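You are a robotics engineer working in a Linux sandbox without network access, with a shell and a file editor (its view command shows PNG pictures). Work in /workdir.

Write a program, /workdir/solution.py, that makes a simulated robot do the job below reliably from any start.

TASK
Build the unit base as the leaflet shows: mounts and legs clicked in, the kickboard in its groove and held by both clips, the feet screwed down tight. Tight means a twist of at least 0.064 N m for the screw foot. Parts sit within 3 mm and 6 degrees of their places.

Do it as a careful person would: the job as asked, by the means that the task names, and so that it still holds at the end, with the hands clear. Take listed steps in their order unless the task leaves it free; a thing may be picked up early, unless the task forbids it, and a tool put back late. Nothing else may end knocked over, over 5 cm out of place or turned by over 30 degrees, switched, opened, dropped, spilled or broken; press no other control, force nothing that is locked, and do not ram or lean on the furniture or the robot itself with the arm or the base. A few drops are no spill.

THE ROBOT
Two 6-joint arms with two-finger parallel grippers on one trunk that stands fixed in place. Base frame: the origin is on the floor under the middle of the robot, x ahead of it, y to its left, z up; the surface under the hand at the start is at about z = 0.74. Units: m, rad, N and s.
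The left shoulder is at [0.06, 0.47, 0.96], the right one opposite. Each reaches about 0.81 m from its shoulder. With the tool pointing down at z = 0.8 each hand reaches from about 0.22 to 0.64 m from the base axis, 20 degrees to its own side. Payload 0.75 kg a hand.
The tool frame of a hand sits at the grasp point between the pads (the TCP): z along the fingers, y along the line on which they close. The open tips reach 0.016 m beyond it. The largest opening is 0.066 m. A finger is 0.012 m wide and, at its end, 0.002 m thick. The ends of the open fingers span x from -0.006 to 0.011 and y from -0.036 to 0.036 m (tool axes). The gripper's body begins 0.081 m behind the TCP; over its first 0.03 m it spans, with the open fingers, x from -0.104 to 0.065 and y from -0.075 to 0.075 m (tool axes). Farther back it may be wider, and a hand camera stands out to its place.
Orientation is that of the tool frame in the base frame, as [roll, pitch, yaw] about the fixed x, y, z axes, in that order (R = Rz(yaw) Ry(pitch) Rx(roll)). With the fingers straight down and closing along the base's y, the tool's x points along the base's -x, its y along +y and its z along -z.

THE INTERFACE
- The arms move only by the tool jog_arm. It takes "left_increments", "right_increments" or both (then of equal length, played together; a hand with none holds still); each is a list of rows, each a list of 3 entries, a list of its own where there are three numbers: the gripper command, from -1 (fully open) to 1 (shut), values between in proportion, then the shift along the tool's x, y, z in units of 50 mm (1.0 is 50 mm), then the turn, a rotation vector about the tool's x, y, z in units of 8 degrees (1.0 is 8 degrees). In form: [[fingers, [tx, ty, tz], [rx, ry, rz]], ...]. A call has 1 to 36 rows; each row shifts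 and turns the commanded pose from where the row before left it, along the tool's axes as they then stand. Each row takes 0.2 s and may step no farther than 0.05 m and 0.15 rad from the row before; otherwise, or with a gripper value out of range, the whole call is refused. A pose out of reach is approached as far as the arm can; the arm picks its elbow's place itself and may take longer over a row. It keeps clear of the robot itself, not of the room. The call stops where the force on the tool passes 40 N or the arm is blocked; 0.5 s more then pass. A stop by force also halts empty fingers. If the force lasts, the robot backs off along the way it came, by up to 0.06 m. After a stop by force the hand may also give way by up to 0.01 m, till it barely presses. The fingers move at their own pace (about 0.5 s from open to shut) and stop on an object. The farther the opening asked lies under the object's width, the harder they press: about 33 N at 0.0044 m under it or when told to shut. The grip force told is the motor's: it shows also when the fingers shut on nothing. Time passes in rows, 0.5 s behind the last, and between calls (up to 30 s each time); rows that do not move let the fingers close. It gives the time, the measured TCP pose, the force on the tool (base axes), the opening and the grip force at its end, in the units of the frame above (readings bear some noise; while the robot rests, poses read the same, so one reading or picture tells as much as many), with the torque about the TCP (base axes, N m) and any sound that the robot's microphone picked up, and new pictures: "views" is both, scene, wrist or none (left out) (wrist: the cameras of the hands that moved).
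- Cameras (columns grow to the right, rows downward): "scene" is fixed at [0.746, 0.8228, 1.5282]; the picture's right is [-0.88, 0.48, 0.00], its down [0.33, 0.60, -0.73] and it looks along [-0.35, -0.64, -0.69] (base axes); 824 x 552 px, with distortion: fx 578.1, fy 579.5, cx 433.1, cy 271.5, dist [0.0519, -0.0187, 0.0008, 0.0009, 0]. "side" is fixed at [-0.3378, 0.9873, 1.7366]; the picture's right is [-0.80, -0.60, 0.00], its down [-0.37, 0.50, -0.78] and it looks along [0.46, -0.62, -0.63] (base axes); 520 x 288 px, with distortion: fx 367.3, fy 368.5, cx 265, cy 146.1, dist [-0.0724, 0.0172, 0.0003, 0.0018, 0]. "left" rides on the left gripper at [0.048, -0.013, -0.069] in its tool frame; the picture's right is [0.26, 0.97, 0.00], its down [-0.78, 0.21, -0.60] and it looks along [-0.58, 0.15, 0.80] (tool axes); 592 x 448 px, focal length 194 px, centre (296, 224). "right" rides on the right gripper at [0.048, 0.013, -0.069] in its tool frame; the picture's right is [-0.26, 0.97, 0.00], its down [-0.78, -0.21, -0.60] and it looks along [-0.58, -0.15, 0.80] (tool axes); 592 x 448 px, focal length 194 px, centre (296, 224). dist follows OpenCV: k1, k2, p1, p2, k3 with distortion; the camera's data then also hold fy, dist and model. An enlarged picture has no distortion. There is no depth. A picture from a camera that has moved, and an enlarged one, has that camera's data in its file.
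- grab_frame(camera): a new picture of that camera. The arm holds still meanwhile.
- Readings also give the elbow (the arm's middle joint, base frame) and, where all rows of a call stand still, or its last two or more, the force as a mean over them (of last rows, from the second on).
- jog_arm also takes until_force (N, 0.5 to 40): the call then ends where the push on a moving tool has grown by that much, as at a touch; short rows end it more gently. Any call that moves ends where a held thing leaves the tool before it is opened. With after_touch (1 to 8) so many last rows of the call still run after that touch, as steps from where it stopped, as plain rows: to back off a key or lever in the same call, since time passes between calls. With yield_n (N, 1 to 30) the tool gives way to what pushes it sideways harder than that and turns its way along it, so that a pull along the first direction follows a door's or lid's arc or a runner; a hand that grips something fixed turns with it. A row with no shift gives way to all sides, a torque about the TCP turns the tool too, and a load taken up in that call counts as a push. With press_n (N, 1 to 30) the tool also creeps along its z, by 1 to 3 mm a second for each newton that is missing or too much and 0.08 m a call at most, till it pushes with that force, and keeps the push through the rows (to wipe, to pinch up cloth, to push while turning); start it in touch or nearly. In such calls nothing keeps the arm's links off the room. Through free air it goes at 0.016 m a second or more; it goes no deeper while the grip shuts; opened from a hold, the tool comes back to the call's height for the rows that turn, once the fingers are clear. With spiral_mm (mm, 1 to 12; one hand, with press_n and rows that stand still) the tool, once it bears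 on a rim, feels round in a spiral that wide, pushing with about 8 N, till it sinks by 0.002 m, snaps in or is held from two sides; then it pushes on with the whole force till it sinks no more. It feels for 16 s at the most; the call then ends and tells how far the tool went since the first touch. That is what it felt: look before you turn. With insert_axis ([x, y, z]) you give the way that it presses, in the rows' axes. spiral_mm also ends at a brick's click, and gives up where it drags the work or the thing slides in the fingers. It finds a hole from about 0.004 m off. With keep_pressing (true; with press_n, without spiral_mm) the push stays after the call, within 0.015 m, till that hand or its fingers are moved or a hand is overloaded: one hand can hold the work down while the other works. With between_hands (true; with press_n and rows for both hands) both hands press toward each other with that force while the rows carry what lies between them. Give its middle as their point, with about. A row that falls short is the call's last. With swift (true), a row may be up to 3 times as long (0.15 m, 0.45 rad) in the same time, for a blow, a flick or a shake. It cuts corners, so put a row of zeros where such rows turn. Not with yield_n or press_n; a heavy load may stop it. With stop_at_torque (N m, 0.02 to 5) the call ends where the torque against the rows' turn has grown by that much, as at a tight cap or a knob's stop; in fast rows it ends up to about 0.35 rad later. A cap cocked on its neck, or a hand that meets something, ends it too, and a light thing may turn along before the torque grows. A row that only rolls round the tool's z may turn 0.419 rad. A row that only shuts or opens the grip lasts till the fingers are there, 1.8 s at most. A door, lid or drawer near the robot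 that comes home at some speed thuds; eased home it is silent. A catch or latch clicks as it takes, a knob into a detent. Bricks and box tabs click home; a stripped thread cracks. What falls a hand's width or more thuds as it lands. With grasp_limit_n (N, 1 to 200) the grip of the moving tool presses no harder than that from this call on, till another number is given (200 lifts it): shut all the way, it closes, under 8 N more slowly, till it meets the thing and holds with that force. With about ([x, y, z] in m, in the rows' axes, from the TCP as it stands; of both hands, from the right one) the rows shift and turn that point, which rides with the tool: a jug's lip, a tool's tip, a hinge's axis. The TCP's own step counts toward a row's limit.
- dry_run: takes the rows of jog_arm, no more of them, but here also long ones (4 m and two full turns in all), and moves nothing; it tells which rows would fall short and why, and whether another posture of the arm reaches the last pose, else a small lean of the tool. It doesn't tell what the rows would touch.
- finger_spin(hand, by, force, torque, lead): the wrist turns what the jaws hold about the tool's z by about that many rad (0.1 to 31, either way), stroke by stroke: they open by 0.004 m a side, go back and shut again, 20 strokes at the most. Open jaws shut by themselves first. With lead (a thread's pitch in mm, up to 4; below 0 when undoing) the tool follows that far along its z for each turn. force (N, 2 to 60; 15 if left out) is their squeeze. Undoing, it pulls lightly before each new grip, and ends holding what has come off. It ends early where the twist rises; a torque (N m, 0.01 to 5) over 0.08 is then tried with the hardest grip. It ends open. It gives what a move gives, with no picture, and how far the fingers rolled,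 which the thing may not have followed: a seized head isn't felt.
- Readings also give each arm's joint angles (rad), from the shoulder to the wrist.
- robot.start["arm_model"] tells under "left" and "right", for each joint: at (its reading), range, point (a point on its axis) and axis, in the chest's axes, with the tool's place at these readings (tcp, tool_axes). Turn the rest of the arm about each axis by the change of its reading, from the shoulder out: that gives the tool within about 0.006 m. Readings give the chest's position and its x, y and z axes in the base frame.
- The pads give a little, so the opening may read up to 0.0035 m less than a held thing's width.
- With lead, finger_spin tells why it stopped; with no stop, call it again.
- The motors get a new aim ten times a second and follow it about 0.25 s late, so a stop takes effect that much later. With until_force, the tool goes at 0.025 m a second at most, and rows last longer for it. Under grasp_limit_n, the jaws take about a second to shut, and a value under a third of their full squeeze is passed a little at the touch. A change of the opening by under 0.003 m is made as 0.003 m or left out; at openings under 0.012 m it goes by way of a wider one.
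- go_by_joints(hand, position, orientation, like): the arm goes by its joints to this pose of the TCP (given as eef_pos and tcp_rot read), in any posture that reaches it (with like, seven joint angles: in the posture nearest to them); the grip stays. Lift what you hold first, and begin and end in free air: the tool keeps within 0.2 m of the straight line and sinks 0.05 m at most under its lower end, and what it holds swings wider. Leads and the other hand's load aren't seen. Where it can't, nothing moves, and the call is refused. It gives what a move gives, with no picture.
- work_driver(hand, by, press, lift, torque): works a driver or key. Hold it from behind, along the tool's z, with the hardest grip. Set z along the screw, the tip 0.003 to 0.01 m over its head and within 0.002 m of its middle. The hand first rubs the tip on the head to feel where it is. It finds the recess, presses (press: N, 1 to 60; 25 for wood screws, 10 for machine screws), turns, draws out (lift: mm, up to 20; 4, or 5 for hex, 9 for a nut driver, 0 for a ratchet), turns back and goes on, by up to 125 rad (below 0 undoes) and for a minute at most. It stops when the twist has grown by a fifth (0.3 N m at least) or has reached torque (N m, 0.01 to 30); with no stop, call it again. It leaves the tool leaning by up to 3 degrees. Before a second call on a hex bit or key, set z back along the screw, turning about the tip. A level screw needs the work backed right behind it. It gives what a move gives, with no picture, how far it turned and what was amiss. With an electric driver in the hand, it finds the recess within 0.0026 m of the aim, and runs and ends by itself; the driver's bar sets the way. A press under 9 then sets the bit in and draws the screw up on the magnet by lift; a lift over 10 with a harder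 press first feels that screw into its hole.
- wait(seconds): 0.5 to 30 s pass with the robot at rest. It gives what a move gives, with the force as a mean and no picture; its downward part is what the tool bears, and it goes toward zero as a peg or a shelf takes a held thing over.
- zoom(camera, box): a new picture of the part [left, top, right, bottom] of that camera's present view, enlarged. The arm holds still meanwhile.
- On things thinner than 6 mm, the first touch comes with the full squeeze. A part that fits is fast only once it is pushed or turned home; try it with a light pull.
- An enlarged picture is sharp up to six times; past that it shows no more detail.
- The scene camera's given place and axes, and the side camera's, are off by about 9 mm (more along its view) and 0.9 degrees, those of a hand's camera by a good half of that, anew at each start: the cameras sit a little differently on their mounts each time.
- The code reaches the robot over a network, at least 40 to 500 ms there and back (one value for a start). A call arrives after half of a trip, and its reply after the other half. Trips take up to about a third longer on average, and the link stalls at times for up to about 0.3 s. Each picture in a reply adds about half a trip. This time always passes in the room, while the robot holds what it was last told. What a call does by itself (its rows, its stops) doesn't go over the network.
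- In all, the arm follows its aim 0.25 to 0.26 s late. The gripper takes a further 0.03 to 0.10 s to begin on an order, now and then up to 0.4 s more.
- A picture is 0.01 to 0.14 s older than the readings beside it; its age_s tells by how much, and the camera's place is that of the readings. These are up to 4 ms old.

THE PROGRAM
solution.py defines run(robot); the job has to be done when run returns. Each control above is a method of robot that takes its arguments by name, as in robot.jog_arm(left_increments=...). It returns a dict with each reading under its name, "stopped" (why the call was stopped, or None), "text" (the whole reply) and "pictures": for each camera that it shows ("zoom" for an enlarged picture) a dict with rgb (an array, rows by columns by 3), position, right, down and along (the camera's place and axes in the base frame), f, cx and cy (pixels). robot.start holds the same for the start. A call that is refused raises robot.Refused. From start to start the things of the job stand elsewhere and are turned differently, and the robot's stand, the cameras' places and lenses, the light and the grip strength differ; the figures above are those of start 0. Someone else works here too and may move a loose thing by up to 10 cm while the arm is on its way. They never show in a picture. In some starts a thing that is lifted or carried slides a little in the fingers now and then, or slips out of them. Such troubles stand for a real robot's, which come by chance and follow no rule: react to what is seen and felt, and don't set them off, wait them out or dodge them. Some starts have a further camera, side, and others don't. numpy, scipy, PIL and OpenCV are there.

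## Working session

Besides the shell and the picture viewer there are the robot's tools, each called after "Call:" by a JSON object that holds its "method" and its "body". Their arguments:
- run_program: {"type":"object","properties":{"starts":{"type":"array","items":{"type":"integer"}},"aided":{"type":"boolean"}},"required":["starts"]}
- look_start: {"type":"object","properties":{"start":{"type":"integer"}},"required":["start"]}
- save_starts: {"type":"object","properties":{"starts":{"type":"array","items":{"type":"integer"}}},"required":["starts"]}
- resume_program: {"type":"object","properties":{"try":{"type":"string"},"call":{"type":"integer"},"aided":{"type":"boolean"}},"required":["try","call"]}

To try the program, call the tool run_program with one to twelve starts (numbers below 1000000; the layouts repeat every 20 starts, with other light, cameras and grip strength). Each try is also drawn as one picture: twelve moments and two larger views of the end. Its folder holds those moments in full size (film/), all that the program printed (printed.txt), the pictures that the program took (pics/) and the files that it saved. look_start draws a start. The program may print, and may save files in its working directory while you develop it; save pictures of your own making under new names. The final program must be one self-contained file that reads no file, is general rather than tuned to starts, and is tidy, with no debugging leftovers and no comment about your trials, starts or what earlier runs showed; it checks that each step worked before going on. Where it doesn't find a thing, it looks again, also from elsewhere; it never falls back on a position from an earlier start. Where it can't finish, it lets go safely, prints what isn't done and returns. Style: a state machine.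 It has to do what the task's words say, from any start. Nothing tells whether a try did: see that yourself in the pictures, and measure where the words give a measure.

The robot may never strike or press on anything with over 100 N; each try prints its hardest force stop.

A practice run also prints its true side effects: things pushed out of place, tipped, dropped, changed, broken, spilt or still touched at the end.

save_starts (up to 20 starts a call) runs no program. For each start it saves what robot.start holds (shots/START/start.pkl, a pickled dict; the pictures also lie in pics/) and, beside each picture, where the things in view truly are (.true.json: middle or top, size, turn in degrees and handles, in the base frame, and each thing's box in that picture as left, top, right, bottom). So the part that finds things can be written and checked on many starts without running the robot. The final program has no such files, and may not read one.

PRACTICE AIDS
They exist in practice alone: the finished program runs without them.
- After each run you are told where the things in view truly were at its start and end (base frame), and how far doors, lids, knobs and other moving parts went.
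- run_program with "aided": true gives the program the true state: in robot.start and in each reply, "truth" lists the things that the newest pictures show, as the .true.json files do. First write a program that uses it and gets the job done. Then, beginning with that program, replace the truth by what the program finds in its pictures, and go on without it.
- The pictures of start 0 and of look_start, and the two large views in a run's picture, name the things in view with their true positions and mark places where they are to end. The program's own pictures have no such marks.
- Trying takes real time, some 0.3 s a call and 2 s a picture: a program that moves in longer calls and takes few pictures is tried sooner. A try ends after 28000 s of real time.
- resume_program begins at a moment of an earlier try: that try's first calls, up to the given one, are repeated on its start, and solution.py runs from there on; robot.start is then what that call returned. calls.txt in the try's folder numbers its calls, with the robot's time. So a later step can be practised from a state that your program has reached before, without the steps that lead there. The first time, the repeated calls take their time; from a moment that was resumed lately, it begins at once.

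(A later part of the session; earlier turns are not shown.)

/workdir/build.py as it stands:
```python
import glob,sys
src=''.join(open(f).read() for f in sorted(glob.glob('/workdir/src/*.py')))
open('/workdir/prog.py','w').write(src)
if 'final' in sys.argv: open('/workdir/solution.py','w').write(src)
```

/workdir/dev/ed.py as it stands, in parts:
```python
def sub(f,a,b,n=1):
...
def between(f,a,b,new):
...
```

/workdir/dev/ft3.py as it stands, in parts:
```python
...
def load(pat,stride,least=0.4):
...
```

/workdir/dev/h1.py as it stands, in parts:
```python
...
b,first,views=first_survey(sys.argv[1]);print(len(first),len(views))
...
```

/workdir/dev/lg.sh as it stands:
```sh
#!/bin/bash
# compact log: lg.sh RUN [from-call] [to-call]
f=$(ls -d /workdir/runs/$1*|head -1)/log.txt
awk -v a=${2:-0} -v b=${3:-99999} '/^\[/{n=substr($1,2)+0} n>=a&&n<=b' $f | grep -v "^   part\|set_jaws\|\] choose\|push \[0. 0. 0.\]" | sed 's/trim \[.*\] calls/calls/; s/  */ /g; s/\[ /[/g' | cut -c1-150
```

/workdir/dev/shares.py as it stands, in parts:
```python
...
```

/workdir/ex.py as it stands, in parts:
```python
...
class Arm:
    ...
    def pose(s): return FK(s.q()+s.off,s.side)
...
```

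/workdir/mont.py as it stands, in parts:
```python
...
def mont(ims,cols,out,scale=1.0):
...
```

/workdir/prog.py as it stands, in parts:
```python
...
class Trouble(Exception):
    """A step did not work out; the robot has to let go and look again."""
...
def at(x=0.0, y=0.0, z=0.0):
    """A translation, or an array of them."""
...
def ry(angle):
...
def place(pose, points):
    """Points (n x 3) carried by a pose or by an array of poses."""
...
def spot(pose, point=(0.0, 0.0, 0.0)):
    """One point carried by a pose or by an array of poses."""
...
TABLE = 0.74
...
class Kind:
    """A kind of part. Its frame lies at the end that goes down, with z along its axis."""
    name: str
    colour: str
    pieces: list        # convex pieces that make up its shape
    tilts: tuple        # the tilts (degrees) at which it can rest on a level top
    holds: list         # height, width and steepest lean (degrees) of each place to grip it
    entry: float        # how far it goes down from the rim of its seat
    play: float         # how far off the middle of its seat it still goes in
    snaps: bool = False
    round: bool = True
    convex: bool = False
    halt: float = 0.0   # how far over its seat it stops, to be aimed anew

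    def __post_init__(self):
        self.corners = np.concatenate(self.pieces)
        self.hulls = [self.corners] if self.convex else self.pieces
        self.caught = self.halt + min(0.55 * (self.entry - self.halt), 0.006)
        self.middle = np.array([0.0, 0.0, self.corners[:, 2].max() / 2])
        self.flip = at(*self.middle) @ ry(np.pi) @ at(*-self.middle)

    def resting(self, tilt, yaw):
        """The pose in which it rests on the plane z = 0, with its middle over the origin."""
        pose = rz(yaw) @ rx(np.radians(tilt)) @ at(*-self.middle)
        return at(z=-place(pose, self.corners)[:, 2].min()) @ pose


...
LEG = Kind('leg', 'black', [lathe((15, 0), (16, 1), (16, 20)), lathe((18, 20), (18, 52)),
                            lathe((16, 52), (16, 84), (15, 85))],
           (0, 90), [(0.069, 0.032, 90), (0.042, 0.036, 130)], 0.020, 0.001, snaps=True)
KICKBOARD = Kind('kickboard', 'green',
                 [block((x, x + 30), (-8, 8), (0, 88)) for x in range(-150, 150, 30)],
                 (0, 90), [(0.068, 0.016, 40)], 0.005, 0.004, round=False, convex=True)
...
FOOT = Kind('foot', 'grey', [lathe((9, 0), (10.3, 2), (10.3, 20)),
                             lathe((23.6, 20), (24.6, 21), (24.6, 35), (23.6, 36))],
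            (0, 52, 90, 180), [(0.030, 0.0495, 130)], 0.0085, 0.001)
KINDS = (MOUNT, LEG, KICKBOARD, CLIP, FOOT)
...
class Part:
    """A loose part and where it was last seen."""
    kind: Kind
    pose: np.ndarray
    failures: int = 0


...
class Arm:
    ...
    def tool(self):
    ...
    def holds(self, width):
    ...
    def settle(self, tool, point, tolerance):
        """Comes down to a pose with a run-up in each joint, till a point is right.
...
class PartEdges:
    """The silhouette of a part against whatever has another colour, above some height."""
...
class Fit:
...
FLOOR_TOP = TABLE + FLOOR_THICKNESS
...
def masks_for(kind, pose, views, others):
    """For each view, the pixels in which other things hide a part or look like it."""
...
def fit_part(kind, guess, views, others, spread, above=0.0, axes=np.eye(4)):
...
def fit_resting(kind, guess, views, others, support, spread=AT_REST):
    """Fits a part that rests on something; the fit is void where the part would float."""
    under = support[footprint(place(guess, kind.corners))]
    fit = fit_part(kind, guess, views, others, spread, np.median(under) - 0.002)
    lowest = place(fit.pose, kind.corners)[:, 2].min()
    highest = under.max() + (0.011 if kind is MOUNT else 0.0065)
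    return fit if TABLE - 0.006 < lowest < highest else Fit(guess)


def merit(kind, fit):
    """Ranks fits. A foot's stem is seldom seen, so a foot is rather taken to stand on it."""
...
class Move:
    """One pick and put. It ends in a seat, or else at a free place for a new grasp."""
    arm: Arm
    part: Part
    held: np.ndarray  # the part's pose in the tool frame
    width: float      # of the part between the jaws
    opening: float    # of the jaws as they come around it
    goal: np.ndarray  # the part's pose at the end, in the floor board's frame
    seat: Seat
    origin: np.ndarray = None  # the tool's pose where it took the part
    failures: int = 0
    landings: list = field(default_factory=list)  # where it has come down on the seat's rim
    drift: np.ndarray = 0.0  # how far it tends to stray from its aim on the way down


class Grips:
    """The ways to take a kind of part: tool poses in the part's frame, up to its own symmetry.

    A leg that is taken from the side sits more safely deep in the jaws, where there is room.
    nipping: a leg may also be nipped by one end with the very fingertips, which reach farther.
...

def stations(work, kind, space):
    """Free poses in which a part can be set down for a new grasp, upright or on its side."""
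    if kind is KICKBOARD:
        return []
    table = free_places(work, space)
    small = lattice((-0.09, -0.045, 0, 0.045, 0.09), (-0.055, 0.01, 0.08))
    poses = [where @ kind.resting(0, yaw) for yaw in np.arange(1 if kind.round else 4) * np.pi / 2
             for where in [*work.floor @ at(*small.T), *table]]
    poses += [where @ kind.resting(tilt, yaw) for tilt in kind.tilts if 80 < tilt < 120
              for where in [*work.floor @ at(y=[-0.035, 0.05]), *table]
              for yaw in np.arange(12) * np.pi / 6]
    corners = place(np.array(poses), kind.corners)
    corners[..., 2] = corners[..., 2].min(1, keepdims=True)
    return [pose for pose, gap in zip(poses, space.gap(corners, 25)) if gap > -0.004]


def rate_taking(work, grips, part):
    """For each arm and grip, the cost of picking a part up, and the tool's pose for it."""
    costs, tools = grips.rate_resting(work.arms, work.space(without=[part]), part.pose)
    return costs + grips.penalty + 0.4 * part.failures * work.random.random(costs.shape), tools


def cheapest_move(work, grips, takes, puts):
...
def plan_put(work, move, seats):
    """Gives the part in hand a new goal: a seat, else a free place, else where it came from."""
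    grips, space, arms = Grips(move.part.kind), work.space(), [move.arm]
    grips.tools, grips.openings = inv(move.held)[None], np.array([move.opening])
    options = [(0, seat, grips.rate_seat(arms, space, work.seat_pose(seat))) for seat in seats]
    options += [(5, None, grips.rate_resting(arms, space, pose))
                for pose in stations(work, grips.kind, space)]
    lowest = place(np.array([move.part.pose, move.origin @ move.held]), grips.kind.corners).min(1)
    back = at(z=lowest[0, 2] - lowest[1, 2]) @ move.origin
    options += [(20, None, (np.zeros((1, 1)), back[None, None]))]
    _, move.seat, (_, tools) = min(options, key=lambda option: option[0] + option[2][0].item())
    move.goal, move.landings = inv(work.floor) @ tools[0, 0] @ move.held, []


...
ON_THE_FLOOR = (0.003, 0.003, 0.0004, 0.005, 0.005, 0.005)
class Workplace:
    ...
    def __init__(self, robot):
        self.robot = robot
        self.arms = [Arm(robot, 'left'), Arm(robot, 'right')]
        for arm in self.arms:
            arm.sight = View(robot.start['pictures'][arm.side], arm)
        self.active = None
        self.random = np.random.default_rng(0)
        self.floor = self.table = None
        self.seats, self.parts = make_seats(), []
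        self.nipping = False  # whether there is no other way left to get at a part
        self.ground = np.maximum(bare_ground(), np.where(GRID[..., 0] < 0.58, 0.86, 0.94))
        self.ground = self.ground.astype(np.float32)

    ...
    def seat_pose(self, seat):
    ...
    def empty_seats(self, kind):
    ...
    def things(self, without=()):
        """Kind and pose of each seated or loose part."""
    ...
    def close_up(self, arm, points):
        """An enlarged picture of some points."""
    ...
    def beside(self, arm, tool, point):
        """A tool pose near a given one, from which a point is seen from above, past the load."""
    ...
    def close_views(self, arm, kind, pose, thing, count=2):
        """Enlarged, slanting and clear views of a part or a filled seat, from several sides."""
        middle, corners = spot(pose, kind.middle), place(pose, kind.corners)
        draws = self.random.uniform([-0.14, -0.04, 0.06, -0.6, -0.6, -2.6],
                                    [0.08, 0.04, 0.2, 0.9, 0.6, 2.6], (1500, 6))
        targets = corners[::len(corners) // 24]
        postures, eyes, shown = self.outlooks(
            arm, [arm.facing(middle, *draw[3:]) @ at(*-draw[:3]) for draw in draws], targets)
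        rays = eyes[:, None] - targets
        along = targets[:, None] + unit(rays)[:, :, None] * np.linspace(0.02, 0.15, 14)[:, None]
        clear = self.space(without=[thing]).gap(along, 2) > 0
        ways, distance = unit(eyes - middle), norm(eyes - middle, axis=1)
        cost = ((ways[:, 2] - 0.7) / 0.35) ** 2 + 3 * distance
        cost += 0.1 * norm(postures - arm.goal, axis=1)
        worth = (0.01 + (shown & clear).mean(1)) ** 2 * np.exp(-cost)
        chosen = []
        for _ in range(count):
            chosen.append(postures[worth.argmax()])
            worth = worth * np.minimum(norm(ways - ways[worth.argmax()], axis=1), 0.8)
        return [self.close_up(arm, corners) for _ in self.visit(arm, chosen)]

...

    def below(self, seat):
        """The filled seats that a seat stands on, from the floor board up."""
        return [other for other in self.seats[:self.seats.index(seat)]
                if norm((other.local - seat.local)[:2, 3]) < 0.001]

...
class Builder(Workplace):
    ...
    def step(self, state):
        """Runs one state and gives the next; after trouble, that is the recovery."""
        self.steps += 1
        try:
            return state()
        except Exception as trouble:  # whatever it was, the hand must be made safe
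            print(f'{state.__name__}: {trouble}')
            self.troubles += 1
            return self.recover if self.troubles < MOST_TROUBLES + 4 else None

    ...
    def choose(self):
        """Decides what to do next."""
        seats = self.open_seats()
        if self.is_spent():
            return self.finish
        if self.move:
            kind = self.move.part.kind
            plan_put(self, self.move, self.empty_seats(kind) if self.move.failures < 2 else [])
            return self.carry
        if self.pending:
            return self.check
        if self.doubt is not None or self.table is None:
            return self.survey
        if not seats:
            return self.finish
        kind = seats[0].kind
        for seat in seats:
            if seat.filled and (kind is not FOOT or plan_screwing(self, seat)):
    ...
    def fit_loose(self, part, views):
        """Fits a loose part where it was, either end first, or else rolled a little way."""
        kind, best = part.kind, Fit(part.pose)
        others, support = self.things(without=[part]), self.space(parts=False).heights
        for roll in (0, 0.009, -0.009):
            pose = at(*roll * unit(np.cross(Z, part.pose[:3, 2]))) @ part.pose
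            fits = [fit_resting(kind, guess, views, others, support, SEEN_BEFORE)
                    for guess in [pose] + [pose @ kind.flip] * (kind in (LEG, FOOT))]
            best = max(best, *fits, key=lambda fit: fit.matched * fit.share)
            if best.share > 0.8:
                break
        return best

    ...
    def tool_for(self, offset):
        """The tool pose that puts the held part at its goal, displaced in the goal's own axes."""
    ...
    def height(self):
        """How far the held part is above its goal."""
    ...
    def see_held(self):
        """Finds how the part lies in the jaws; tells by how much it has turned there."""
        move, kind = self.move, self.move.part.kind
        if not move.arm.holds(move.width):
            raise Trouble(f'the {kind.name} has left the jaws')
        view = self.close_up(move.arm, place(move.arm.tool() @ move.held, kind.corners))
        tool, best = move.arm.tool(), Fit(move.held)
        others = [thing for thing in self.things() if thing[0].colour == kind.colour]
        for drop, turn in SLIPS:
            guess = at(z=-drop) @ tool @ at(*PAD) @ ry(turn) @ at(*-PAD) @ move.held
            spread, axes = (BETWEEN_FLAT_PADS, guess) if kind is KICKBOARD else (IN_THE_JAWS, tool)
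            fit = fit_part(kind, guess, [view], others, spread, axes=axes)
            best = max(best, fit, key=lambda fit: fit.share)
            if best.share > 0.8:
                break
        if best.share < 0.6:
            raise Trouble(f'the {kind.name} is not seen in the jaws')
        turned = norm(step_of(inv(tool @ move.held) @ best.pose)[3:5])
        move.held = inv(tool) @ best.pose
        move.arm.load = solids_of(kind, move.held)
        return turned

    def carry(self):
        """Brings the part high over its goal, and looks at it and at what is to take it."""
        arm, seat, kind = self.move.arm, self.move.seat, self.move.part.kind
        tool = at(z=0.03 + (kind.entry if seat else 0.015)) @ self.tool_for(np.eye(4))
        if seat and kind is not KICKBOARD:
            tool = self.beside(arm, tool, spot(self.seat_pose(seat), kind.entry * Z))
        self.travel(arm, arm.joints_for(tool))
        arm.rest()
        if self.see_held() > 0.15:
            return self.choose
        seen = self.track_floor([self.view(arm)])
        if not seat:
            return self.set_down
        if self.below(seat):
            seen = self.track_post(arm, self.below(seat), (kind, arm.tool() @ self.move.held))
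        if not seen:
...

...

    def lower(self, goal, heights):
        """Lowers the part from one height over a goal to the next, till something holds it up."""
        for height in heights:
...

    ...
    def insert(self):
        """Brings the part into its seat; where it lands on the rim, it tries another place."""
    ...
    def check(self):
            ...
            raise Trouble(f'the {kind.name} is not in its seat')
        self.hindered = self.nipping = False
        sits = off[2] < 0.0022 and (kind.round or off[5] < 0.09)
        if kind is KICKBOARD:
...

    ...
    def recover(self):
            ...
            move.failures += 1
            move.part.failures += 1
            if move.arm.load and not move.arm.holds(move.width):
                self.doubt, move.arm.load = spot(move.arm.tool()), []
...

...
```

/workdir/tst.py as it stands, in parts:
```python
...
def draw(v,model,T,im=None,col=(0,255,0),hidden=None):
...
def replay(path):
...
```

```bash
cd /workdir && export OMP_NUM_THREADS=1 && cat dev/ed.py dev/wrap.py dev/st.py tst.py; cat src/d_space.py; python3 dev/shares.py 037 2>&1 | tail -50
```

```text
def sub(f,a,b,n=1):
    f=F.get(f,f);s=open(f).read();assert s.count(a)>=1,(f,a);open(f,'w').write(s.replace(a,b) if n==0 else s.replace(a,b,n))
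def between(f,a,b,new):
    f=F.get(f,f);s=open(f).read();i=s.index(a);j=s.index(b,i) if b else len(s);open(f,'w').write(s[:i]+new+s[j:])
import glob
F={p.split('/')[-1][0]:p for p in glob.glob('/workdir/src/*.py')};F['w']='/workdir/dev/wrap.py'
"""Development wrapper: logs, debug pictures, state pickles for resuming."""
import sys,os,json,pickle,time,io,traceback
os.environ['OMP_NUM_THREADS']='1'
sys.path.insert(0,'/workdir')
import importlib.util
import prog
from prog import *
np.set_printoptions(precision=2,suppress=True,linewidth=200)
LOG=None
def log(*a):
    print(*a,file=LOG,flush=True)
class Proxy:
    def __init__(s,r,n=0): s.r=r;s.n=n;s.start=r.start;s.Refused=r.Refused;s.t=r.start.get('time_s',0)
    def __getattr__(s,k):
        if k.startswith('__'): raise AttributeError(k)
        f=getattr(s.r,k)
        def g(**kw):
            try: out=f(**kw)
            except s.Refused as e:
                s.n+=1;log('   REFUSED',k,str(e)[:200]);raise
            s.n+=1;s.t=out.get('time_s',s.t)
            ex=[l for l in out['text'].splitlines() if l.startswith('heard')]
            if ex or out.get('stopped'): log('   *',s.n,ex,out.get('stopped'))
            return out
        return g
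class P(pickle.Pickler):
    def persistent_id(s,o): return 'robot' if isinstance(o,Proxy) else o.name if isinstance(o,Kind) else None
def dump(b,state,px):
    fv=b.first_views;b.first_views=fv[:1]
    for v in fv[:1]+[a.sight for a in b.arms if a.sight]: v.classes=None
    f=io.BytesIO();P(f).dump((b,state.__name__));b.first_views=fv
    import zlib
    open(f'st_{px.n:04d}.pz','wb').write(zlib.compress(f.getvalue(),1))
def load(path,px):
    import zlib
    class U(pickle.Unpickler):
        def persistent_load(s,o): return px if o=='robot' else [k for k in KINDS if k.name==o][0]
    b,name=U(io.BytesIO(zlib.decompress(open(path,'rb').read()))).load()
    for t in b.seats+b.parts+([b.move.part] if b.move else []): t.kind=[k for k in KINDS if k.name==t.kind.name][0]
    for a in b.arms:
        if not hasattr(a,'pose'): a.pose=a._read_pose()
    if b.move and not hasattr(b.move,'landings'): b.move.landings=[]
    if b.move and not hasattr(b.move,'drift'): b.move.drift=0.0
    if b.move and b.move.origin is None: b.move.origin=b.move.part.pose@inv(b.move.held)
    for k,v in dict(nipping=False,hindered=False,drag=None,steps=0).items(): b.__dict__.setdefault(k,v)
    if b.move: b.move.__dict__.setdefault('opening',b.move.width+JAW_ROOM)
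    if not hasattr(b,'pending'): b.pending=[b.seat] if b.seat else []
    for t in b.seats: t.__dict__.setdefault('tries',0)
    return b,name
def picture(views,model,pose,masks,guess,name):
    ims=[]
    for v,m in zip(views,masks or [v.hidden for v in views]):
        im=np.ascontiguousarray(255*(v.rgb[:,:,::-1]/255)**.7).astype(np.uint8);cv2.drawContours(im,cv2.findContours(m,1,1)[0],-1,(255,100,0),1)
        for T,c in((guess,(0,0,255)),(pose,(0,255,0))):
            for u in model.outline(v,T,m)[1]:cv2.circle(im,tuple(np.round(u).astype(int)),1,c,-1)
        ims.append(cv2.resize(im,(592,448),interpolation=cv2.INTER_AREA))
    cv2.imwrite(name,np.hstack(ims),[1,80])
def instrument(px,cur):
    fe=prog.fit_edges;k=[0]
    def fit_edges(model,views,guess,spread,reaches,masks=None,axes=np.eye(4)):
        f=fe(model,views,guess,spread,reaches,masks,axes)
        if cur[0] not in('survey','calibrate','make_ready') and not(cur[0]=='find_floor' and reaches[0]>30):
            k[0]+=1;n=getattr(getattr(model,'kind',None),'name','floor');name=f'f{px.n:04d}_{k[0]%100:02d}_{cur[0]}_{n}.jpg'
            pv=at(*model.pivot);d=step_of(inv(guess@pv)@f.pose@pv)
            log('   fit',name[:-4],f.matched,'%.2f'%f.share,'d',(d[:3]*1e3).round(1),np.degrees(d[3:]).round(1))
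            picture(views,model,f.pose,masks,guess,name)
            vs=[dict(rgb=cv2.imencode('.png',v.rgb.astype(np.uint8))[1],q=v.q,width=v.width,f=v.f,centre=v.centre,size=v.size,load=v.load,arm={k:getattr(v.arm,k) for k in('side','offsets','stand','eye','wood','white','shoulder')}) for v in views]
            pickle.dump((n,vs,guess,spread,reaches,masks and [np.packbits(m>0) for m in masks],axes,(getattr(model,'above',0),n!='floor' and model.kind.pieces)),open(name[:-4]+'.pk','wb'))
        return f
    prog.fit_edges=fit_edges
    def wrap(name,text):
        f=getattr(Arm,name)
        def g(s,*a,**kw):
            n=px.n;r=f(s,*a,**kw);log('   '+name,text(s,r,*a,**kw),'calls',px.n-n);return r
        setattr(Arm,name,g)
    wrap('reach',lambda s,r,tool,a,b:f'{s.miss(tool)*1e3}')
    wrap('settle',lambda s,r,tool,point,tol:f'{s.miss(tool,point)*1e3} trim {s.trim*1e3}')
    wrap('push',lambda s,r,f:f'{np.array(f)} p {spot(s.tool(),PAD)*1e3} F {s.read("ft_force")}')
    wrap('set_jaws',lambda s,r,o,limit=200:f'{o:.4f} -> {s.read("width")} {s.read("finger_force")}')
    sk=Builder.stroke
    def stroke(arm,left,twists):
        n=len(twists);r=sk(arm,left,twists);log('   stroke',round(left*1e3,1),r,round(np.median(twists),2),np.round(twists[max(n,len(twists)-8):],2));return r
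    Builder.stroke=staticmethod(stroke)
    h=Builder.height;lastn=[0]
    def height(s):
        r=h(s);m=s.move
        if lastn[0]==px.n: return r
        lastn[0]=px.n;log('   height %.1f'%(r*1e3),'xy',(spot(inv(m.seat.local if m.seat else m.goal)@inv(s.floor)@m.arm.tool()@m.held)[:2]*1e3).round(1),'F',m.arm.read('ft_force'));return r
    Builder.height=height
def run(robot):
    global LOG
    LOG=open('log.txt','w');cur=['']
    cfg=json.load(open('/workdir/dev/cfg.json'))
    if robot.start.get('time_s',0)>0:
        px=Proxy(robot,cfg['call']);b,name=load(f"/workdir/runs/{cfg['try']}/st_{cfg['call']:04d}.pz",px);state=getattr(b,cfg.get('state') or name);b.troubles=0
    else:
        px=Proxy(robot);b=Builder(px);state=b.make_ready
    instrument(px,cur);prog.print=lambda *a:log('!!' if not str(a[0]).startswith(' ') else '',*a,*([traceback.format_exc()] if sys.exc_info()[0] not in (None,Trouble) else []))
    if cfg.get('exp'):
        import dev.exp;cur[0]='exp';return getattr(dev.exp,cfg['exp'])(b,px,log)
    t0=time.time();c0=time.process_time();last=-1;n=0
    while state:
        cur[0]=state.__name__;m=b.move;info=''
        if m and cur[0] in('examine','pick','carry'):
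            lean=lambda T:np.degrees(np.arccos(np.clip(-T[2,2],-1,1)))
            info='%s %s at %s tilt %d lean %d/%d w %.3f -> %s'%(m.arm.side,m.part.kind.name,(spot(m.part.pose)*1e3).round(0),np.degrees(tilt_of(m.part.pose)),lean(m.part.pose@inv(m.held)),lean(m.goal@inv(m.held)),m.width,('seat' if m.seat else 'station tilt %d'%np.degrees(tilt_of(m.goal)))+str((spot(m.goal)*1e3).round(0)))
        log(f'[{px.n} t{px.t:.0f} r{time.time()-t0:.0f} c{time.process_time()-c0:.0f}]',cur[0],info)
        if px.n!=last and b.table is not None and cur[0] in('choose','pick','carry','insert','slot_in','recover'): dump(b,state,px);last=px.n
        if cfg.get('until') and eval(cfg['until'],dict(b=b,px=px,name=cur[0],n=n,done=sum(s.done for s in b.seats))): break
        try: state=b.step(state)
        except Exception:
            log(traceback.format_exc());print(traceback.format_exc()[-600:]);break
        if cur[0]=='survey':
            for p in b.parts: log('   part',p.kind.name,(spot(p.pose,p.kind.middle)*1e3).round(0),int(np.degrees(tilt_of(p.pose))))
            log('   missing',[k.name for k in b.missing()])
        if cur[0] in('find_floor','calibrate') and b.floor is not None: log('   floor',(spot(b.floor)*1e3).round(1),np.degrees(yaw_of(b.floor)).round(1))
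        n+=1
    s=f'done {sum(s.done for s in b.seats)}/15 troubles {b.troubles} calls {px.n} t {px.t:.0f} real {time.time()-t0:.0f} cpu {time.process_time()-c0:.0f}'
    log(s);print(s)
import sys; sys.path.insert(0,'/workdir')
from tst import *
import dev.wrap as W,glob
def state(run,n):
    d=glob.glob(f'/workdir/runs/{run}*')[0]
    return W.load(f'{d}/st_{n:04d}.pz',None)[0]
from prog import *
import pickle,time,lay
np.set_printoptions(precision=2,suppress=True,linewidth=170)
class R:pass
def start(s):
    r=R();r.start=pickle.load(open(f'/workdir/shots/{s}/start.pkl','rb'));return r
def draw(v,model,T,im=None,col=(0,255,0),hidden=None):
    if im is None:
        im=np.ascontiguousarray(255*(v.rgb[:,:,::-1]/255)**.8).astype(np.uint8);cv2.drawContours(im,cv2.findContours(v.hidden if hidden is None else hidden,1,1)[0],-1,(255,100,0),1)
    if model is not None:
        for u in model.outline(v,T,v.hidden if hidden is None else hidden)[1]:cv2.circle(im,tuple(np.round(u).astype(int)),1,col,-1)
    return im
def survey(n):
    import glob
    p=sorted(glob.glob(f'/workdir/runs/*_start{n}/survey.pkl'))[-1][:-11];s=int(p.split('start')[-1]);d=pickle.load(open(p+'/survey.pkl','rb'))
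    b=Builder(start(s%20));b.floor=d['floor'];arms={a.side:a for a in b.arms}
    for n,a in arms.items():a.__dict__.update(d['arms'][n])
    vs=[]
    for e in d['views']:
        v=View.__new__(View);v.__dict__.update(e);v.rgb=e['rgb'].astype(np.uint8);v.arm=arms[e['side']];v.size=np.array(v.rgb.shape[1::-1]);v.update();vs.append(v)
    return b,vs,s
KN={'leg mount':MOUNT,'unit leg':LEG,'kickboard':KICKBOARD,'kickboard clip':CLIP,'screw foot':FOOT}
ALL=[0,101,102,106,109,110,111,112,113,114,118,119]
def true_parts(s,floor=None):
    T=lay.truth(s%20);f=[t for t in T if t['name']=='unit floor'][0];out=[]
    F=at(*f['centre'][:2],FLOOR_TOP)@rz(np.radians(f['yaw']));C=np.eye(4) if floor is None else floor@inv(F)
    for t in T:
        k=KN.get(t['name'])
        if k is None: continue
        P=at(*t['centre'])@rz(np.radians(t['yaw']))
        if k is LEG and t['tilt']>45:P=P@ry(-np.pi/2)
        if k is CLIP:P=P@at(y=0.0073)
        if k is KICKBOARD:P=P@at(y=-0.004)
        out.append((k,C@P@at(*-k.middle),t['tilt']))
    return out
def replay(path):
    n,vs,guess,spread,reaches,masks,axes,above=pickle.load(open(path,'rb'));views=[]
    for e in vs:
        a=Arm.__new__(Arm);a.__dict__.update(e['arm']);v=View.__new__(View);v.__dict__.update(e);v.arm=a;v.rgb=cv2.imdecode(e['rgb'],1);v.update();views.append(v)
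    masks=masks and [np.unpackbits(m)[:v.size.prod()].reshape(v.size[::-1]) for m,v in zip(masks,views)]
    above,pieces=above if isinstance(above,tuple) else (above,None)
    k=n!='floor' and [k for k in KINDS if k.name==n][0]
    model=FLOOR_EDGES if n=='floor' else PartEdges(replace(k,pieces=pieces) if pieces and k is not KICKBOARD else k,above)
    return model,views,guess,spread,reaches,masks,axes


# -------------------------------------------------------------------------------- free space

CELL = 0.0025
GRID_LOW, GRID_SHAPE = np.array([-0.1, -0.9]), (440, 720)
GRID = GRID_LOW + CELL * np.stack(np.indices(GRID_SHAPE), -1)
UNSEEN_HEIGHT = 0.81  # up to here there may be a part that has been moved since it was seen


def fill_hull(image, points, value=1):
    """Paints the convex hull of (column, row) points."""
    corners = np.round(np.clip(points, -8000, 8000) * 16).astype(np.int32)
    cv2.fillConvexPoly(image, cv2.convexHull(corners), value, shift=4)
    return image


def grown(image, radius):
    size = 2 * int(round(radius)) + 1
    return cv2.dilate(image, cv2.getStructuringElement(cv2.MORPH_ELLIPSE, (size, size)))


def footprint(points):
    """The grid cells under the convex hull of some points."""
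    cells = (points[:, 1::-1] - GRID_LOW[::-1]) / CELL
    return fill_hull(np.zeros(GRID_SHAPE, np.uint8), cells) > 0


def look_up(image, points):
    """The values of a grid map under some points."""
    cells = np.round((points[..., :2] - GRID_LOW) / CELL).astype(int)
    cells = np.clip(cells, 0, np.array(GRID_SHAPE) - 1)
    return image[cells[..., 0], cells[..., 1]]


def bare_ground():
    """Heights of the table and of the robot's own stand."""
    heights = np.full(GRID_SHAPE, TABLE, np.float32)
    heights[footprint(ROBOT_STAND)] = ROBOT_STAND[:, 2].max()
    heights[np.hypot(GRID[..., 0] - 0.06, abs(GRID[..., 1]) - 0.47) < 0.075] = 1.0
    return heights


def finger_points(opening):
    """Points on the two fingers, in the tool frame."""
    points = []
    for back in (0, 4, 9, 15, 22, 31, 42, 55, 70):
        half, thick = 5 + 0.29 * back, 2.5 + 0.48 * back
        points += [(3 + x * half, side * (500 * opening + y * thick), 15.5 - back)
                   for x in (-1, 0, 1) for y in (0, 1) for side in (-1, 1)]
    return np.array(points) / 1000


BODY_POINTS = np.concatenate([
    block(np.linspace(-104, 65, 9), np.linspace(-75, 75, 8), [-81]),
    block((-104, -20, 65), (-75, 0, 75), [-111]),
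    block((35, 55, 72), (-35, 0, 35), [-56]),
    block((-45, 45), (-45, 45), (-160, -230))])


class Space:
    """A height map of all that the hand, the forearm and a carried part have to stay above."""

    def __init__(self, ground, solids):
        self.heights = ground.copy()
        for points in solids:
            under = footprint(points)
            self.heights[under] = np.maximum(self.heights[under], points[:, 2].max())
        self.maps = {margin: grown(self.heights, margin / 1000 / CELL) for margin in (2, 7, 12, 25)}

    def gap(self, points, margin):
        """The least height of points over all that lies within a margin (mm) beside them."""
        return (points[..., 2] - look_up(self.maps[margin], points)).min(-1)

    @staticmethod
    def _body(arm, q):
        forearm = place(arm.elbow(q), block(np.linspace(60, 300, 7), (-30, 30), [0]))
        return np.concatenate([place(arm.tool_at(q), BODY_POINTS), forearm - 0.045 * Z], -2)

    def crowding(self, arm, q, opening):
        """A cost for postures that come close to things; infinite where they would touch."""
        fingers, body = place(arm.tool_at(q), finger_points(opening)), self._body(arm, q)
        cost = (0.6 * (self.gap(fingers, 7) < 0) + 0.15 * (self.gap(fingers, 12) < 0)
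                + np.clip(1 - self.gap(body, 25) / 0.02, 0, 1))
        return np.where((self.gap(fingers, 2) > 0) & (self.gap(body, 12) > 0.004), cost, np.inf)

    def headroom(self, arm, q, margin, ground=TABLE):
        """The least height over things along a path, for the arm and for what it carries."""
        hand = np.concatenate([finger_points(arm.opening or 0.05), *arm.load])
        points = np.concatenate([place(arm.tool_at(q), hand), self._body(arm, q)], -2)
        return np.minimum(self.gap(points, margin), points[..., 2].min(-1) - ground).min(-1)

    @staticmethod
    def _climb(arm, q, height):
        """The path from a posture up to a height, drawn in as far as the reach asks."""
        tool = arm.tool_at(q)
        inward = unit((arm.shoulder - spot(tool)) * [1, 1, 0])
        rise = max(height - tool[2, 3], 0)
        for pull in (0.0, 0.01, 0.02, 0.04, 0.06, 0.09, 0.12, -0.03, -0.06):
            top = at(*(rise * Z + pull * inward)) @ tool
            if np.isfinite(arm.strain(arm.joints_for(top))):
                path = np.vstack([q, arm.joints_for(straight(tool, top, 0.012))])
                if abs(np.diff(path, axis=0)).max() < 0.4:
                    return path
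        return q[None]

    def route(self, arm, goal):
        """Three legs to a posture: up, across at the lowest clear height, and down."""
        best, best_room = None, -np.inf
        for height in np.arange(0.80, 1.13, 0.02):
            up, down = self._climb(arm, arm.goal, height), self._climb(arm, goal, height)[::-1]
            probe = arm.forward(np.linspace(up[-1], down[0], 20))
            length = sum(max(norm(step[:3]), 0.22 * norm(step[3:]))
                         for step in map(step_of, inv(probe[:-1]) @ probe[1:]))
            across = np.linspace(up[-1], down[0], int(length / 0.012) + 2)
            room = (min(self.headroom(arm, across, 25, UNSEEN_HEIGHT) - 0.025, 0)
                    + min(self.headroom(arm, np.vstack([up, down]), 2) + 0.004, 0))
            if room > best_room + 0.002:
                best, best_room = (up, across, down), room
            if room >= 0:
                break
        return best
carry clip 15 median 0.99 min n 157 0.95/198@175:0849 0.98/167@164:0970 0.99/157@164:1006
carry foot 26 median 0.96 min n 145 0.86/162@151:1616 0.90/156@164:1439 0.91/145@175:1310
carry kickboard 7 median 1.00 min n 90 0.95/108@164:0844 0.97/110@151:0986 0.98/110@156:0730
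carry leg 89 median 0.98 min n 78 0.81/120@175:1165 0.81/122@156:0471 0.83/116@149:1404
carry mount 52 median 0.99 min n 106 0.92/134@147:0368 0.95/147@164:0277 0.96/129@149:0339
check clip 12 median 1.00 min n 22 1.00/22@151:1087 1.00/22@164:1027 1.00/26@164:0943
check foot 24 median 0.97 min n 137 0.91/169@175:1050 0.92/142@164:1070 0.92/178@156:1336
check kickboard 26 median 0.98 min n 145 0.68/286@147:0891 0.70/145@147:0869 0.75/243@147:0878
check leg 25 median 1.00 min n 80 0.97/172@164:0517 0.98/88@164:0676 0.98/104@151:0650
check mount 25 median 0.95 min n 171 0.92/178@164:0383 0.93/173@149:0419 0.93/184@175:0402
drag_floor leg 9 median 1.00 min n 96 0.99/97@151:1318 0.99/98@175:0707 1.00/96@151:0944
drag_floor mount 4 median 0.99 min n 193 0.99/193@151:0236 0.99/194@151:0214 0.99/196@149:0216
examine clip 15 median 0.99 min n 384 0.90/396@156:0851 0.96/388@149:1060 0.98/384@164:0988
examine foot 26 median 0.97 min n 331 0.92/359@156:1026 0.93/344@149:1105 0.94/359@175:1293
examine kickboard 7 median 0.91 min n 271 0.89/333@147:0788 0.90/342@175:0732 0.90/428@156:0712
examine leg 53 median 0.94 min n 102 0.34/102@151:0410 0.77/313@151:0567 0.84/363@149:0636
examine mount 27 median 0.94 min n 304 0.83/304@175:0270 0.90/352@164:0346 0.91/344@149:0168
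pick clip 15 median 1.00 min n 136 0.92/197@156:0857 0.93/188@149:1065 0.94/187@164:0994
pick foot 26 median 0.96 min n 179 0.92/183@156:1032 0.93/179@147:1277 0.93/186@156:0903
pick kickboard 7 median 0.95 min n 109 0.93/136@149:0890 0.93/138@175:0737 0.93/142@156:0719
pick leg 52 median 0.97 min n 141 0.93/170@164:0432 0.94/166@164:0763 0.94/168@156:0531
pick mount 27 median 0.99 min n 184 0.95/186@151:0315 0.95/194@149:0377 0.95/194@151:0367
regrip kickboard 5 median 0.92 min n 85 0.81/145@151:1018 0.91/162@164:0878 0.92/101@149:0946
regrip leg 1 median 0.98 min n 102 0.98/102@175:0681
regrip mount 1 median 0.96 min n 193 0.96/193@149:0426
slot_in kickboard 1 median 0.88 min n 85 0.88/85@149:0917
tighten foot 120 median 0.89 min n 128 0.62/128@147:1495 0.76/151@164:1463 0.78/160@151:1523
```

```bash
cd /workdir && export OMP_NUM_THREADS=1 && ls runs/037_start147/f1495* runs/037_start164/f1463* runs/037_start151/f1523*; python3 mont.py v/a.png 3 0.75 runs/037_start147/f1495*foot.jpg runs/037_start164/f1463*foot.jpg runs/037_start151/f1523*foot.jpg; bash dev/lg.sh 037_start147 1440 1530 | cut -c1-160; grep -h "stroke" runs/037*/log.txt | grep True | cut -c1-120
```

```text
runs/037_start147/f1495_84_tighten_foot.jpg
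runs/037_start147/f1495_84_tighten_foot.pk
runs/037_start151/f1523_83_tighten_foot.jpg
runs/037_start151/f1523_83_tighten_foot.pk
runs/037_start164/f1463_75_tighten_foot.jpg
runs/037_start164/f1463_75_tighten_foot.pk
[1444 t2812 r2267 c159] tighten 
 fit f1450_80_tighten_floor 35 0.97 d [0.1 0.2 0.1] [0. 0. 0.1]
 fit f1451_81_tighten_foot 180 0.87 d [-0.3 0.2 -0. ] [-0.2 0.5 -0. ]
 settle [0.07 0.43 0.53] calls 4
 stroke 11.5 False 0.12 [0.11]
 fit f1466_82_tighten_foot 162 0.78 d [-0.3 -0.5 -1.9] [0.1 0.8 -0. ]
 settle [0.47 0.27 -0.28] calls 3
 stroke 8.6 False 0.1 [0.08]
 fit f1481_83_tighten_foot 162 0.78 d [-1.5 -0.6 -2.4] [0.2 0.9 0.1]
 settle [0.23 -0.31 -0.89] calls 1
 stroke 5.2 False 0.11 [0.15 0.11 0.08]
 fit f1495_84_tighten_foot 128 0.62 d [-2.1 -2. -3.6] [0.6 -0.4 -0.1]
 settle [-0.53 0.1 1.02] calls 1
 stroke 0.6 True 0.11 [0.12 0.08 0.1 0.09 0.15 0.16 0.25 0.42]
 fit f1530_85_tighten_foot 198 0.90 d [0.3 2.1 0.3] [-0.1 -0.1 -0.1]
   stroke 2.0 True 0.09 [0.05 0.14 0.11 0.11 0.14 0.12 0.2  0.44]
   stroke 2.3 True 0.1 [0.09 0.08 0.07 0.13 0.16 0.21 0.28 0.45]
   stroke 0.6 True 0.11 [0.12 0.08 0.1  0.09 0.15 0.16 0.25 0.42]
   stroke 1.9 True 0.1 [0.09 0.08 0.09 0.12 0.11 0.15 0.23 0.5 ]
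   stroke 2.2 True 0.09 [0.05 0.11 0.07 0.11 0.17 0.23 0.22 0.57]
   stroke 2.2 True 0.1 [0.07 0.09 0.05 0.12 0.18 0.21 0.32 0.56]
   stroke 2.0 True 0.08 [0.1  0.05 0.07 0.02 0.1  0.09 0.18 0.41]
   stroke 2.6 True 0.06 [0.02 0.05 0.07 0.09 0.14 0.17 0.19 0.38]
   stroke 2.2 True 0.1 [0.14 0.05 0.06 0.13 0.15 0.23 0.26 0.67]
   stroke 2.1 True 0.1 [0.11 0.09 0.07 0.12 0.19 0.2  0.2  0.47]
   stroke 1.5 True 0.08 [0.08 0.08 0.1  0.1  0.08 0.11 0.19 0.37]
   stroke 1.9 True 0.1 [0.08 0.07 0.14 0.08 0.12 0.16 0.19 0.47]
   stroke 2.1 True 0.1 [0.11 0.08 0.07 0.11 0.16 0.19 0.3  0.54]
   stroke 1.9 True 0.1 [0.09 0.1  0.11 0.11 0.13 0.16 0.19 0.43]
   stroke 1.6 True 0.1 [0.12 0.09 0.09 0.09 0.17 0.17 0.16 0.56]
   stroke 1.9 True 0.1 [0.11 0.09 0.12 0.12 0.1  0.17 0.18 0.41]
   stroke 2.4 True 0.1 [0.14 0.1  0.11 0.07 0.13 0.18 0.28 0.46]
   stroke 2.1 True 0.1 [0.16 0.11 0.07 0.19 0.21 0.2  0.3  0.51]
   stroke 2.0 True 0.08 [0.07 0.05 0.03 0.08 0.13 0.15 0.21 0.45]
   stroke 2.1 True 0.08 [0.06 0.1  0.1  0.09 0.11 0.17 0.19 0.42]
   stroke 1.9 True 0.09 [0.11 0.07 0.08 0.09 0.17 0.18 0.21 0.34]
   stroke 2.2 True 0.09 [0.07 0.03 0.08 0.07 0.17 0.12 0.24 0.34]
   stroke 2.1 True 0.07 [0.09 0.05 0.03 0.04 0.06 0.21 0.15 0.32]
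   stroke 1.8 True 0.11 [0.11 0.14 0.09 0.11 0.16 0.19 0.24 0.57]
```

View /workdir/v/a.png

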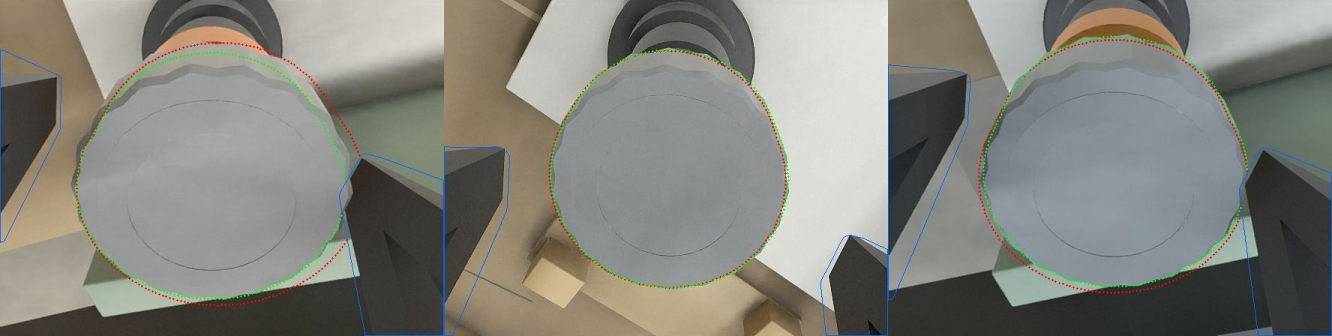

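```bash
cd /workdir/dev && cat > e40.py <<'E'
from ed import *
# foot flips about its disc
sub('b',"""    halt: float = 0.0   # how far over its seat it stops, to be aimed anew
""","""    halt: float = 0.0   # how far over its seat it stops, to be aimed anew
    bulk: float = 0.0   # the height about which it looks much the same end for end
""")
sub('b',"self.flip = at(*self.middle) @ ry(np.pi) @ at(*-self.middle)","self.flip = at(z=self.bulk) @ ry(np.pi) @ at(z=-self.bulk)")
sub('b',"[(0.069, 0.032, 90), (0.042, 0.036, 130)], 0.020, 0.001, snaps=True)","[(0.069, 0.032, 90), (0.042, 0.036, 130)], 0.020, 0.001, snaps=True,\n           bulk=0.0425)")
sub('b',"[(0.030, 0.0495, 130)], 0.0085, 0.001)","[(0.030, 0.0495, 130)], 0.0085, 0.001, bulk=0.028)")
sub('b',"""    pose: np.ndarray
    failures: int = 0
""","""    pose: np.ndarray
""")
sub('k',"""                    for guess in [pose] + [pose @ kind.flip] * (kind in (LEG, FOOT))]
            best = max(best, *fits, key=lambda fit: fit.matched * fit.share)
""","""                    for guess in [pose] + [pose @ kind.flip] * (kind.bulk > 0)]
            best = max(best, *fits, key=lambda fit: merit(kind, fit))
""")
sub('h',"""        cost += 0.1 * norm(postures - arm.goal, axis=1)
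""","""        cost += 0.1 * norm(postures - arm.goal, axis=1) + 2 * (ways[:, :2] @ pose[:2, 2]) ** 2
""")
sub('h',"""        self.nipping = False  # whether there is no other way left to get at a part
""","""        self.nipping = False  # whether there is no other way left to get at a part
        self.setbacks = 0     # troubles since a seat was last filled
""")
sub('k',"            self.troubles += 1\n","            self.troubles, self.setbacks = self.troubles + 1, self.setbacks + 1\n")
sub('k',"            move.part.failures += 1\n","")
sub('k',"        self.hindered = self.nipping = False\n","        self.hindered, self.nipping, self.setbacks = False, False, 0\n")
sub('g',"""    \"\"\"For each arm and grip, the cost of picking a part up, and the tool's pose for it.\"\"\"
""","""    \"\"\"For each arm and grip, the cost of picking a part up, and the tool's pose for it.

    After setbacks the costs are varied, so that the same thing is not tried over and over.
    \"\"\"
""")
sub('g',"    return costs + grips.penalty + 0.4 * part.failures * work.random.random(costs.shape), tools\n",
"    costs += 0.4 * np.clip(work.setbacks - 1, 0, 3) * work.random.random(costs.shape)\n    return costs + grips.penalty, tools\n")
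E
grep -n "flip\|failures" ../src/*.py
```

```text
../src/b_parts.py:46:        self.flip = at(*self.middle) @ ry(np.pi) @ at(*-self.middle)
../src/b_parts.py:84:    failures: int = 0
../src/f_find.py:118:            chosen += [pose, pose @ kind.flip] if kind is LEG else [pose]
../src/g_plan.py:25:    failures: int = 0
../src/g_plan.py:113:    return costs + grips.penalty + 0.4 * part.failures * work.random.random(costs.shape), tools
../src/k_builder.py:163:            plan_put(self, self.move, self.empty_seats(kind) if self.move.failures < 2 else [])
../src/k_builder.py:226:                    for guess in [pose] + [pose @ kind.flip] * (kind in (LEG, FOOT))]
../src/k_builder.py:483:                    LEG: [LEG.flip]}.get(seat.kind, [])
../src/k_builder.py:584:            move.failures += 1
../src/k_builder.py:585:            move.part.failures += 1
```

```bash
cd /workdir/dev && cat >> e40.py <<'E'
sub('f',"""    \"\"\"Fits a part that rests on something; the fit is void where the part would float.\"\"\"
""","""    \"\"\"Fits a part that rests on something; the fit is void where it would float or be sunk.\"\"\"
""")
sub('f',"""    return fit if TABLE - 0.006 < lowest < highest else Fit(guess)
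""","""    solid = FLOOR_TOP if kind is FOOT and under.min() > FLOOR_TOP - 0.0005 else TABLE
    return fit if solid - 0.006 < lowest < highest else Fit(guess)
""")
# kickboard stations in need
sub('g','''def stations(work, kind, space):
    """Free poses in which a part can be set down for a new grasp, upright or on its side."""
    if kind is KICKBOARD:
        return []
''','''def stations(work, kind, space, in_hand=False):
    """Free poses in which a part can be set down for a new grasp, upright or on its side.

    The kickboard could not be taken up from its side, and is stood free only if it has to be.
    """
    if kind is KICKBOARD and not in_hand:
        return []
''')
sub('g',"""for tilt in kind.tilts if 80 < tilt < 120
              for where in [*work.floor @ at(y=[-0.035, 0.05]), *table]
""","""for tilt in kind.tilts if 80 < tilt < 120
              and kind.round for where in [*work.floor @ at(y=[-0.035, 0.05]), *table]
""")
sub('g',"for pose in stations(work, grips.kind, space)]\n    lowest","for pose in stations(work, grips.kind, space, in_hand=True)]\n    lowest")
sub('g',"""    drift: np.ndarray = 0.0  # how far it tends to stray from its aim on the way down
""","""    drift: np.ndarray = 0.0  # how far it tends to stray from its aim on the way down

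    @property
    def troubled(self):
        \"\"\"Whether looking again has not helped, so that the move has to go on by feel.\"\"\"
        return self.failures > 1
""")
sub('k',"""            kind = self.move.part.kind
            plan_put(self, self.move, self.empty_seats(kind) if self.move.failures < 2 else [])
""","""            kind = self.move.part.kind
            hopeful = self.move.failures < (4 if kind is KICKBOARD else 2)
            plan_put(self, self.move, self.empty_seats(kind) if hopeful else [])
""")
sub('k',"""        if best.share < 0.6:
            raise Trouble(f'the {kind.name} is not seen in the jaws')
""","""        if best.share < 0.6:
            if move.troubled:
                return 0.0
            raise Trouble(f'the {kind.name} is not seen in the jaws')
""")
between('k',"        if self.below(seat):\n","    def lower(",'''        if self.posts_at(seat):
            seen = self.track_posts(arm, seat, (kind, arm.tool() @ self.move.held))
        if not seen and not self.move.troubled:
            raise Trouble(f'the seat of the {kind.name} is not where it was')
        return self.slot_in if kind is KICKBOARD else self.insert

    def set_down(self):
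        """Stands or lays the part at a free place; after trouble, it is then looked at anew."""
        move = self.move
        clear = 0.036 if move.troubled or move.part.kind is KICKBOARD else 0.006
        move.arm.settle(at(z=clear) @ self.tool_for(np.eye(4)),
                        spot(move.held, move.part.kind.middle), 0.001)
        self.lower(self.floor @ move.goal, np.arange(clear - 0.0067, -0.001, -0.006))
        move.part.pose = at(z=-self.height()) @ move.arm.tool() @ move.held
        self.parts.append(move.part)
        if move.troubled:
            self.doubt = spot(move.part.pose)
        return self.release

''')
between('h',"    def below(self, seat):","",'''    def posts_at(self, seat):
        """The filled seats that a seat stands on or, if it is the kickboard's, stands beside."""
        return [other for other in self.seats[:self.seats.index(seat)]
                if seat.kind is KICKBOARD or norm((other.local - seat.local)[:2, 3]) < 0.001]

    def track_posts(self, arm, seat, held):
        """Follows the floor board by the parts that stand at a seat; False if none is seen."""
        seats = self.posts_at(seat)
        main = seat if seat.kind is KICKBOARD else seats[:2][-1]
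        posts = replace(seats[:2][-1].kind, pieces=[place(inv(main.local) @ other.local, piece)
                                                    for other in seats for piece in other.kind.pieces])
        pose, top = self.seat_pose(main), posts.holds[0][0] * Z
        view = self.close_up(arm, place(pose, posts.corners))
        others = self.things(without=seats) + [held]
        fit = fit_part(posts, pose, [view], others, ON_THE_FLOOR, FLOOR_TOP)
        seen = fit.share > 0.6 and fit.matched > 40
        if seen:
            self.floor = at(*spot(fit.pose, top) - spot(pose, top)) @ self.floor
        return seen
''')
E
python3 e40.py && cd .. && python3 build.py && awk 'length>100{print FILENAME": "FNR}' src/*.py; ls runs/03[5-7]*/f*_carry_kickboard.pk | head -40
```

```text
src/h_robot.py: 195
runs/035_start130/f0854_94_carry_kickboard.pk
runs/035_start132/f0978_07_carry_kickboard.pk
runs/035_start133/f0844_92_carry_kickboard.pk
runs/035_start134/f0975_12_carry_kickboard.pk
runs/035_start138/f0905_94_carry_kickboard.pk
runs/035_start139/f0819_87_carry_kickboard.pk
runs/036_start140/f0942_02_carry_kickboard.pk
runs/036_start143/f0925_13_carry_kickboard.pk
runs/036_start144/f0835_96_carry_kickboard.pk
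runs/036_start145/f0869_98_carry_kickboard.pk
runs/036_start148/f0965_19_carry_kickboard.pk
runs/037_start147/f0805_88_carry_kickboard.pk
runs/037_start147/f0956_19_carry_kickboard.pk
runs/037_start149/f0902_98_carry_kickboard.pk
runs/037_start151/f0986_17_carry_kickboard.pk
runs/037_start156/f0730_89_carry_kickboard.pk
runs/037_start164/f0844_99_carry_kickboard.pk
runs/037_start175/f0749_84_carry_kickboard.pk
```

```bash
cd /workdir && export OMP_NUM_THREADS=1 && python3 - <<'E'
import sys; sys.path.insert(0,'/workdir/dev')
from ed import *
sub('h',"""        posts = replace(seats[:2][-1].kind, pieces=[place(inv(main.local) @ other.local, piece)
                                                    for other in seats for piece in other.kind.pieces])
""","""        pieces = [place(inv(main.local) @ other.local, piece)
                  for other in seats for piece in other.kind.pieces]
        posts = replace(seats[:2][-1].kind, pieces=pieces)
""")
E
python3 build.py; cat > dev/posts.py <<'E'
import sys; sys.path.insert(0,'/workdir')
from dev.st import *
import prog,os
ims=[]
for f in sorted(glob.glob('/workdir/runs/03[5-7]*/f*_carry_kickboard.pk')):
    d=os.path.dirname(f);n=int(os.path.basename(f)[1:5])
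    fl=sorted(glob.glob(f'{d}/f{n+1:04d}_*carry_floor.pk'))[0]
    try: b=W.load(f'{d}/st_{n+1:04d}.pz',None)[0]
    except FileNotFoundError: print(d,'no state');continue
    view=replay(fl)[1][0]
    b.close_up=lambda arm,p:view
    fp=prog.fit_part;out=[]
    def g(kind,guess,views,others,spread,above=0,axes=np.eye(4)):
        t=time.time();r=fp(kind,guess,views,others,spread,above,axes);out.append((r,time.time()-t))
        m=masks_for(kind,guess,views,others)[0]
        ims.append(draw(view,PartEdges(kind,above),r.pose,hidden=m));return r
    prog.fit_part=g
    before=b.floor.copy();arm=b.move.arm
    seen=b.track_posts(arm,b.move.seat,(KICKBOARD,arm.tool()@b.move.held))
    prog.fit_part=fp
    r,t=out[0];print(d[-12:],n,seen,r.matched,'%.2f'%r.share,spot(inv(before)@b.floor)*1e3,np.sqrt(np.diag(r.doubt))[:3]*1e3 if r.doubt is not None else None,'%.1fs'%t)
import mont;mont.mont(ims[:18],3,'/workdir/v/a.png',0.75)
E
python3 dev/posts.py
```

```text
035_start130 854 True 50 0.94 [-0.55 -0.41  0.08] [0.95 0.93 0.38] 0.1s
035_start132 978 False 0 0.00 [0. 0. 0.] None 0.0s
035_start133 844 False 12 0.92 [0. 0. 0.] [1.31 1.57 0.39] 0.1s
035_start134 975 False 39 0.89 [0. 0. 0.] [0.23 0.35 0.36] 0.1s
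035_start138 905 False 34 0.92 [-0. -0.  0.] [0.26 0.26 0.38] 0.1s
035_start139 819 True 59 0.95 [-0.05  0.06 -0.06] [0.21 0.14 0.24] 0.1s
036_start140 942 True 146 0.95 [0.53 0.23 0.17] [0.18 0.21 0.32] 0.1s
036_start143 925 False 31 0.97 [-0.  0.  0.] [0.39 0.44 0.37] 0.0s
036_start144 835 True 57 0.98 [ 0.38  0.07 -0.09] [0.25 0.11 0.32] 0.1s
036_start145 869 False 37 0.86 [0. 0. 0.] [0.31 0.33 0.39] 0.1s
036_start148 965 True 41 0.80 [-0.16 -0.12 -0.03] [0.26 0.13 0.33] 0.1s
037_start147 805 False 29 0.91 [ 0. -0.  0.] [0.52 0.15 0.3 ] 0.0s
037_start147 956 False 23 0.96 [0. 0. 0.] [0.81 0.38 0.38] 0.0s
037_start149 902 True 41 0.95 [ 0.28  0.02 -0.07] [0.21 0.26 0.3 ] 0.1s
037_start151 986 True 50 0.94 [ 0.05 -0.05  0.04] [0.17 0.15 0.37] 0.1s
037_start156 730 True 60 0.95 [ 0.16 -0.15 -0.03] [0.18 0.25 0.35] 0.1s
037_start164 844 True 53 0.90 [-0.13 -0.2  -0.11] [0.22 0.13 0.34] 0.1s
037_start175 749 False 34 0.94 [0. 0. 0.] [0.3  0.15 0.38] 0.1s
```

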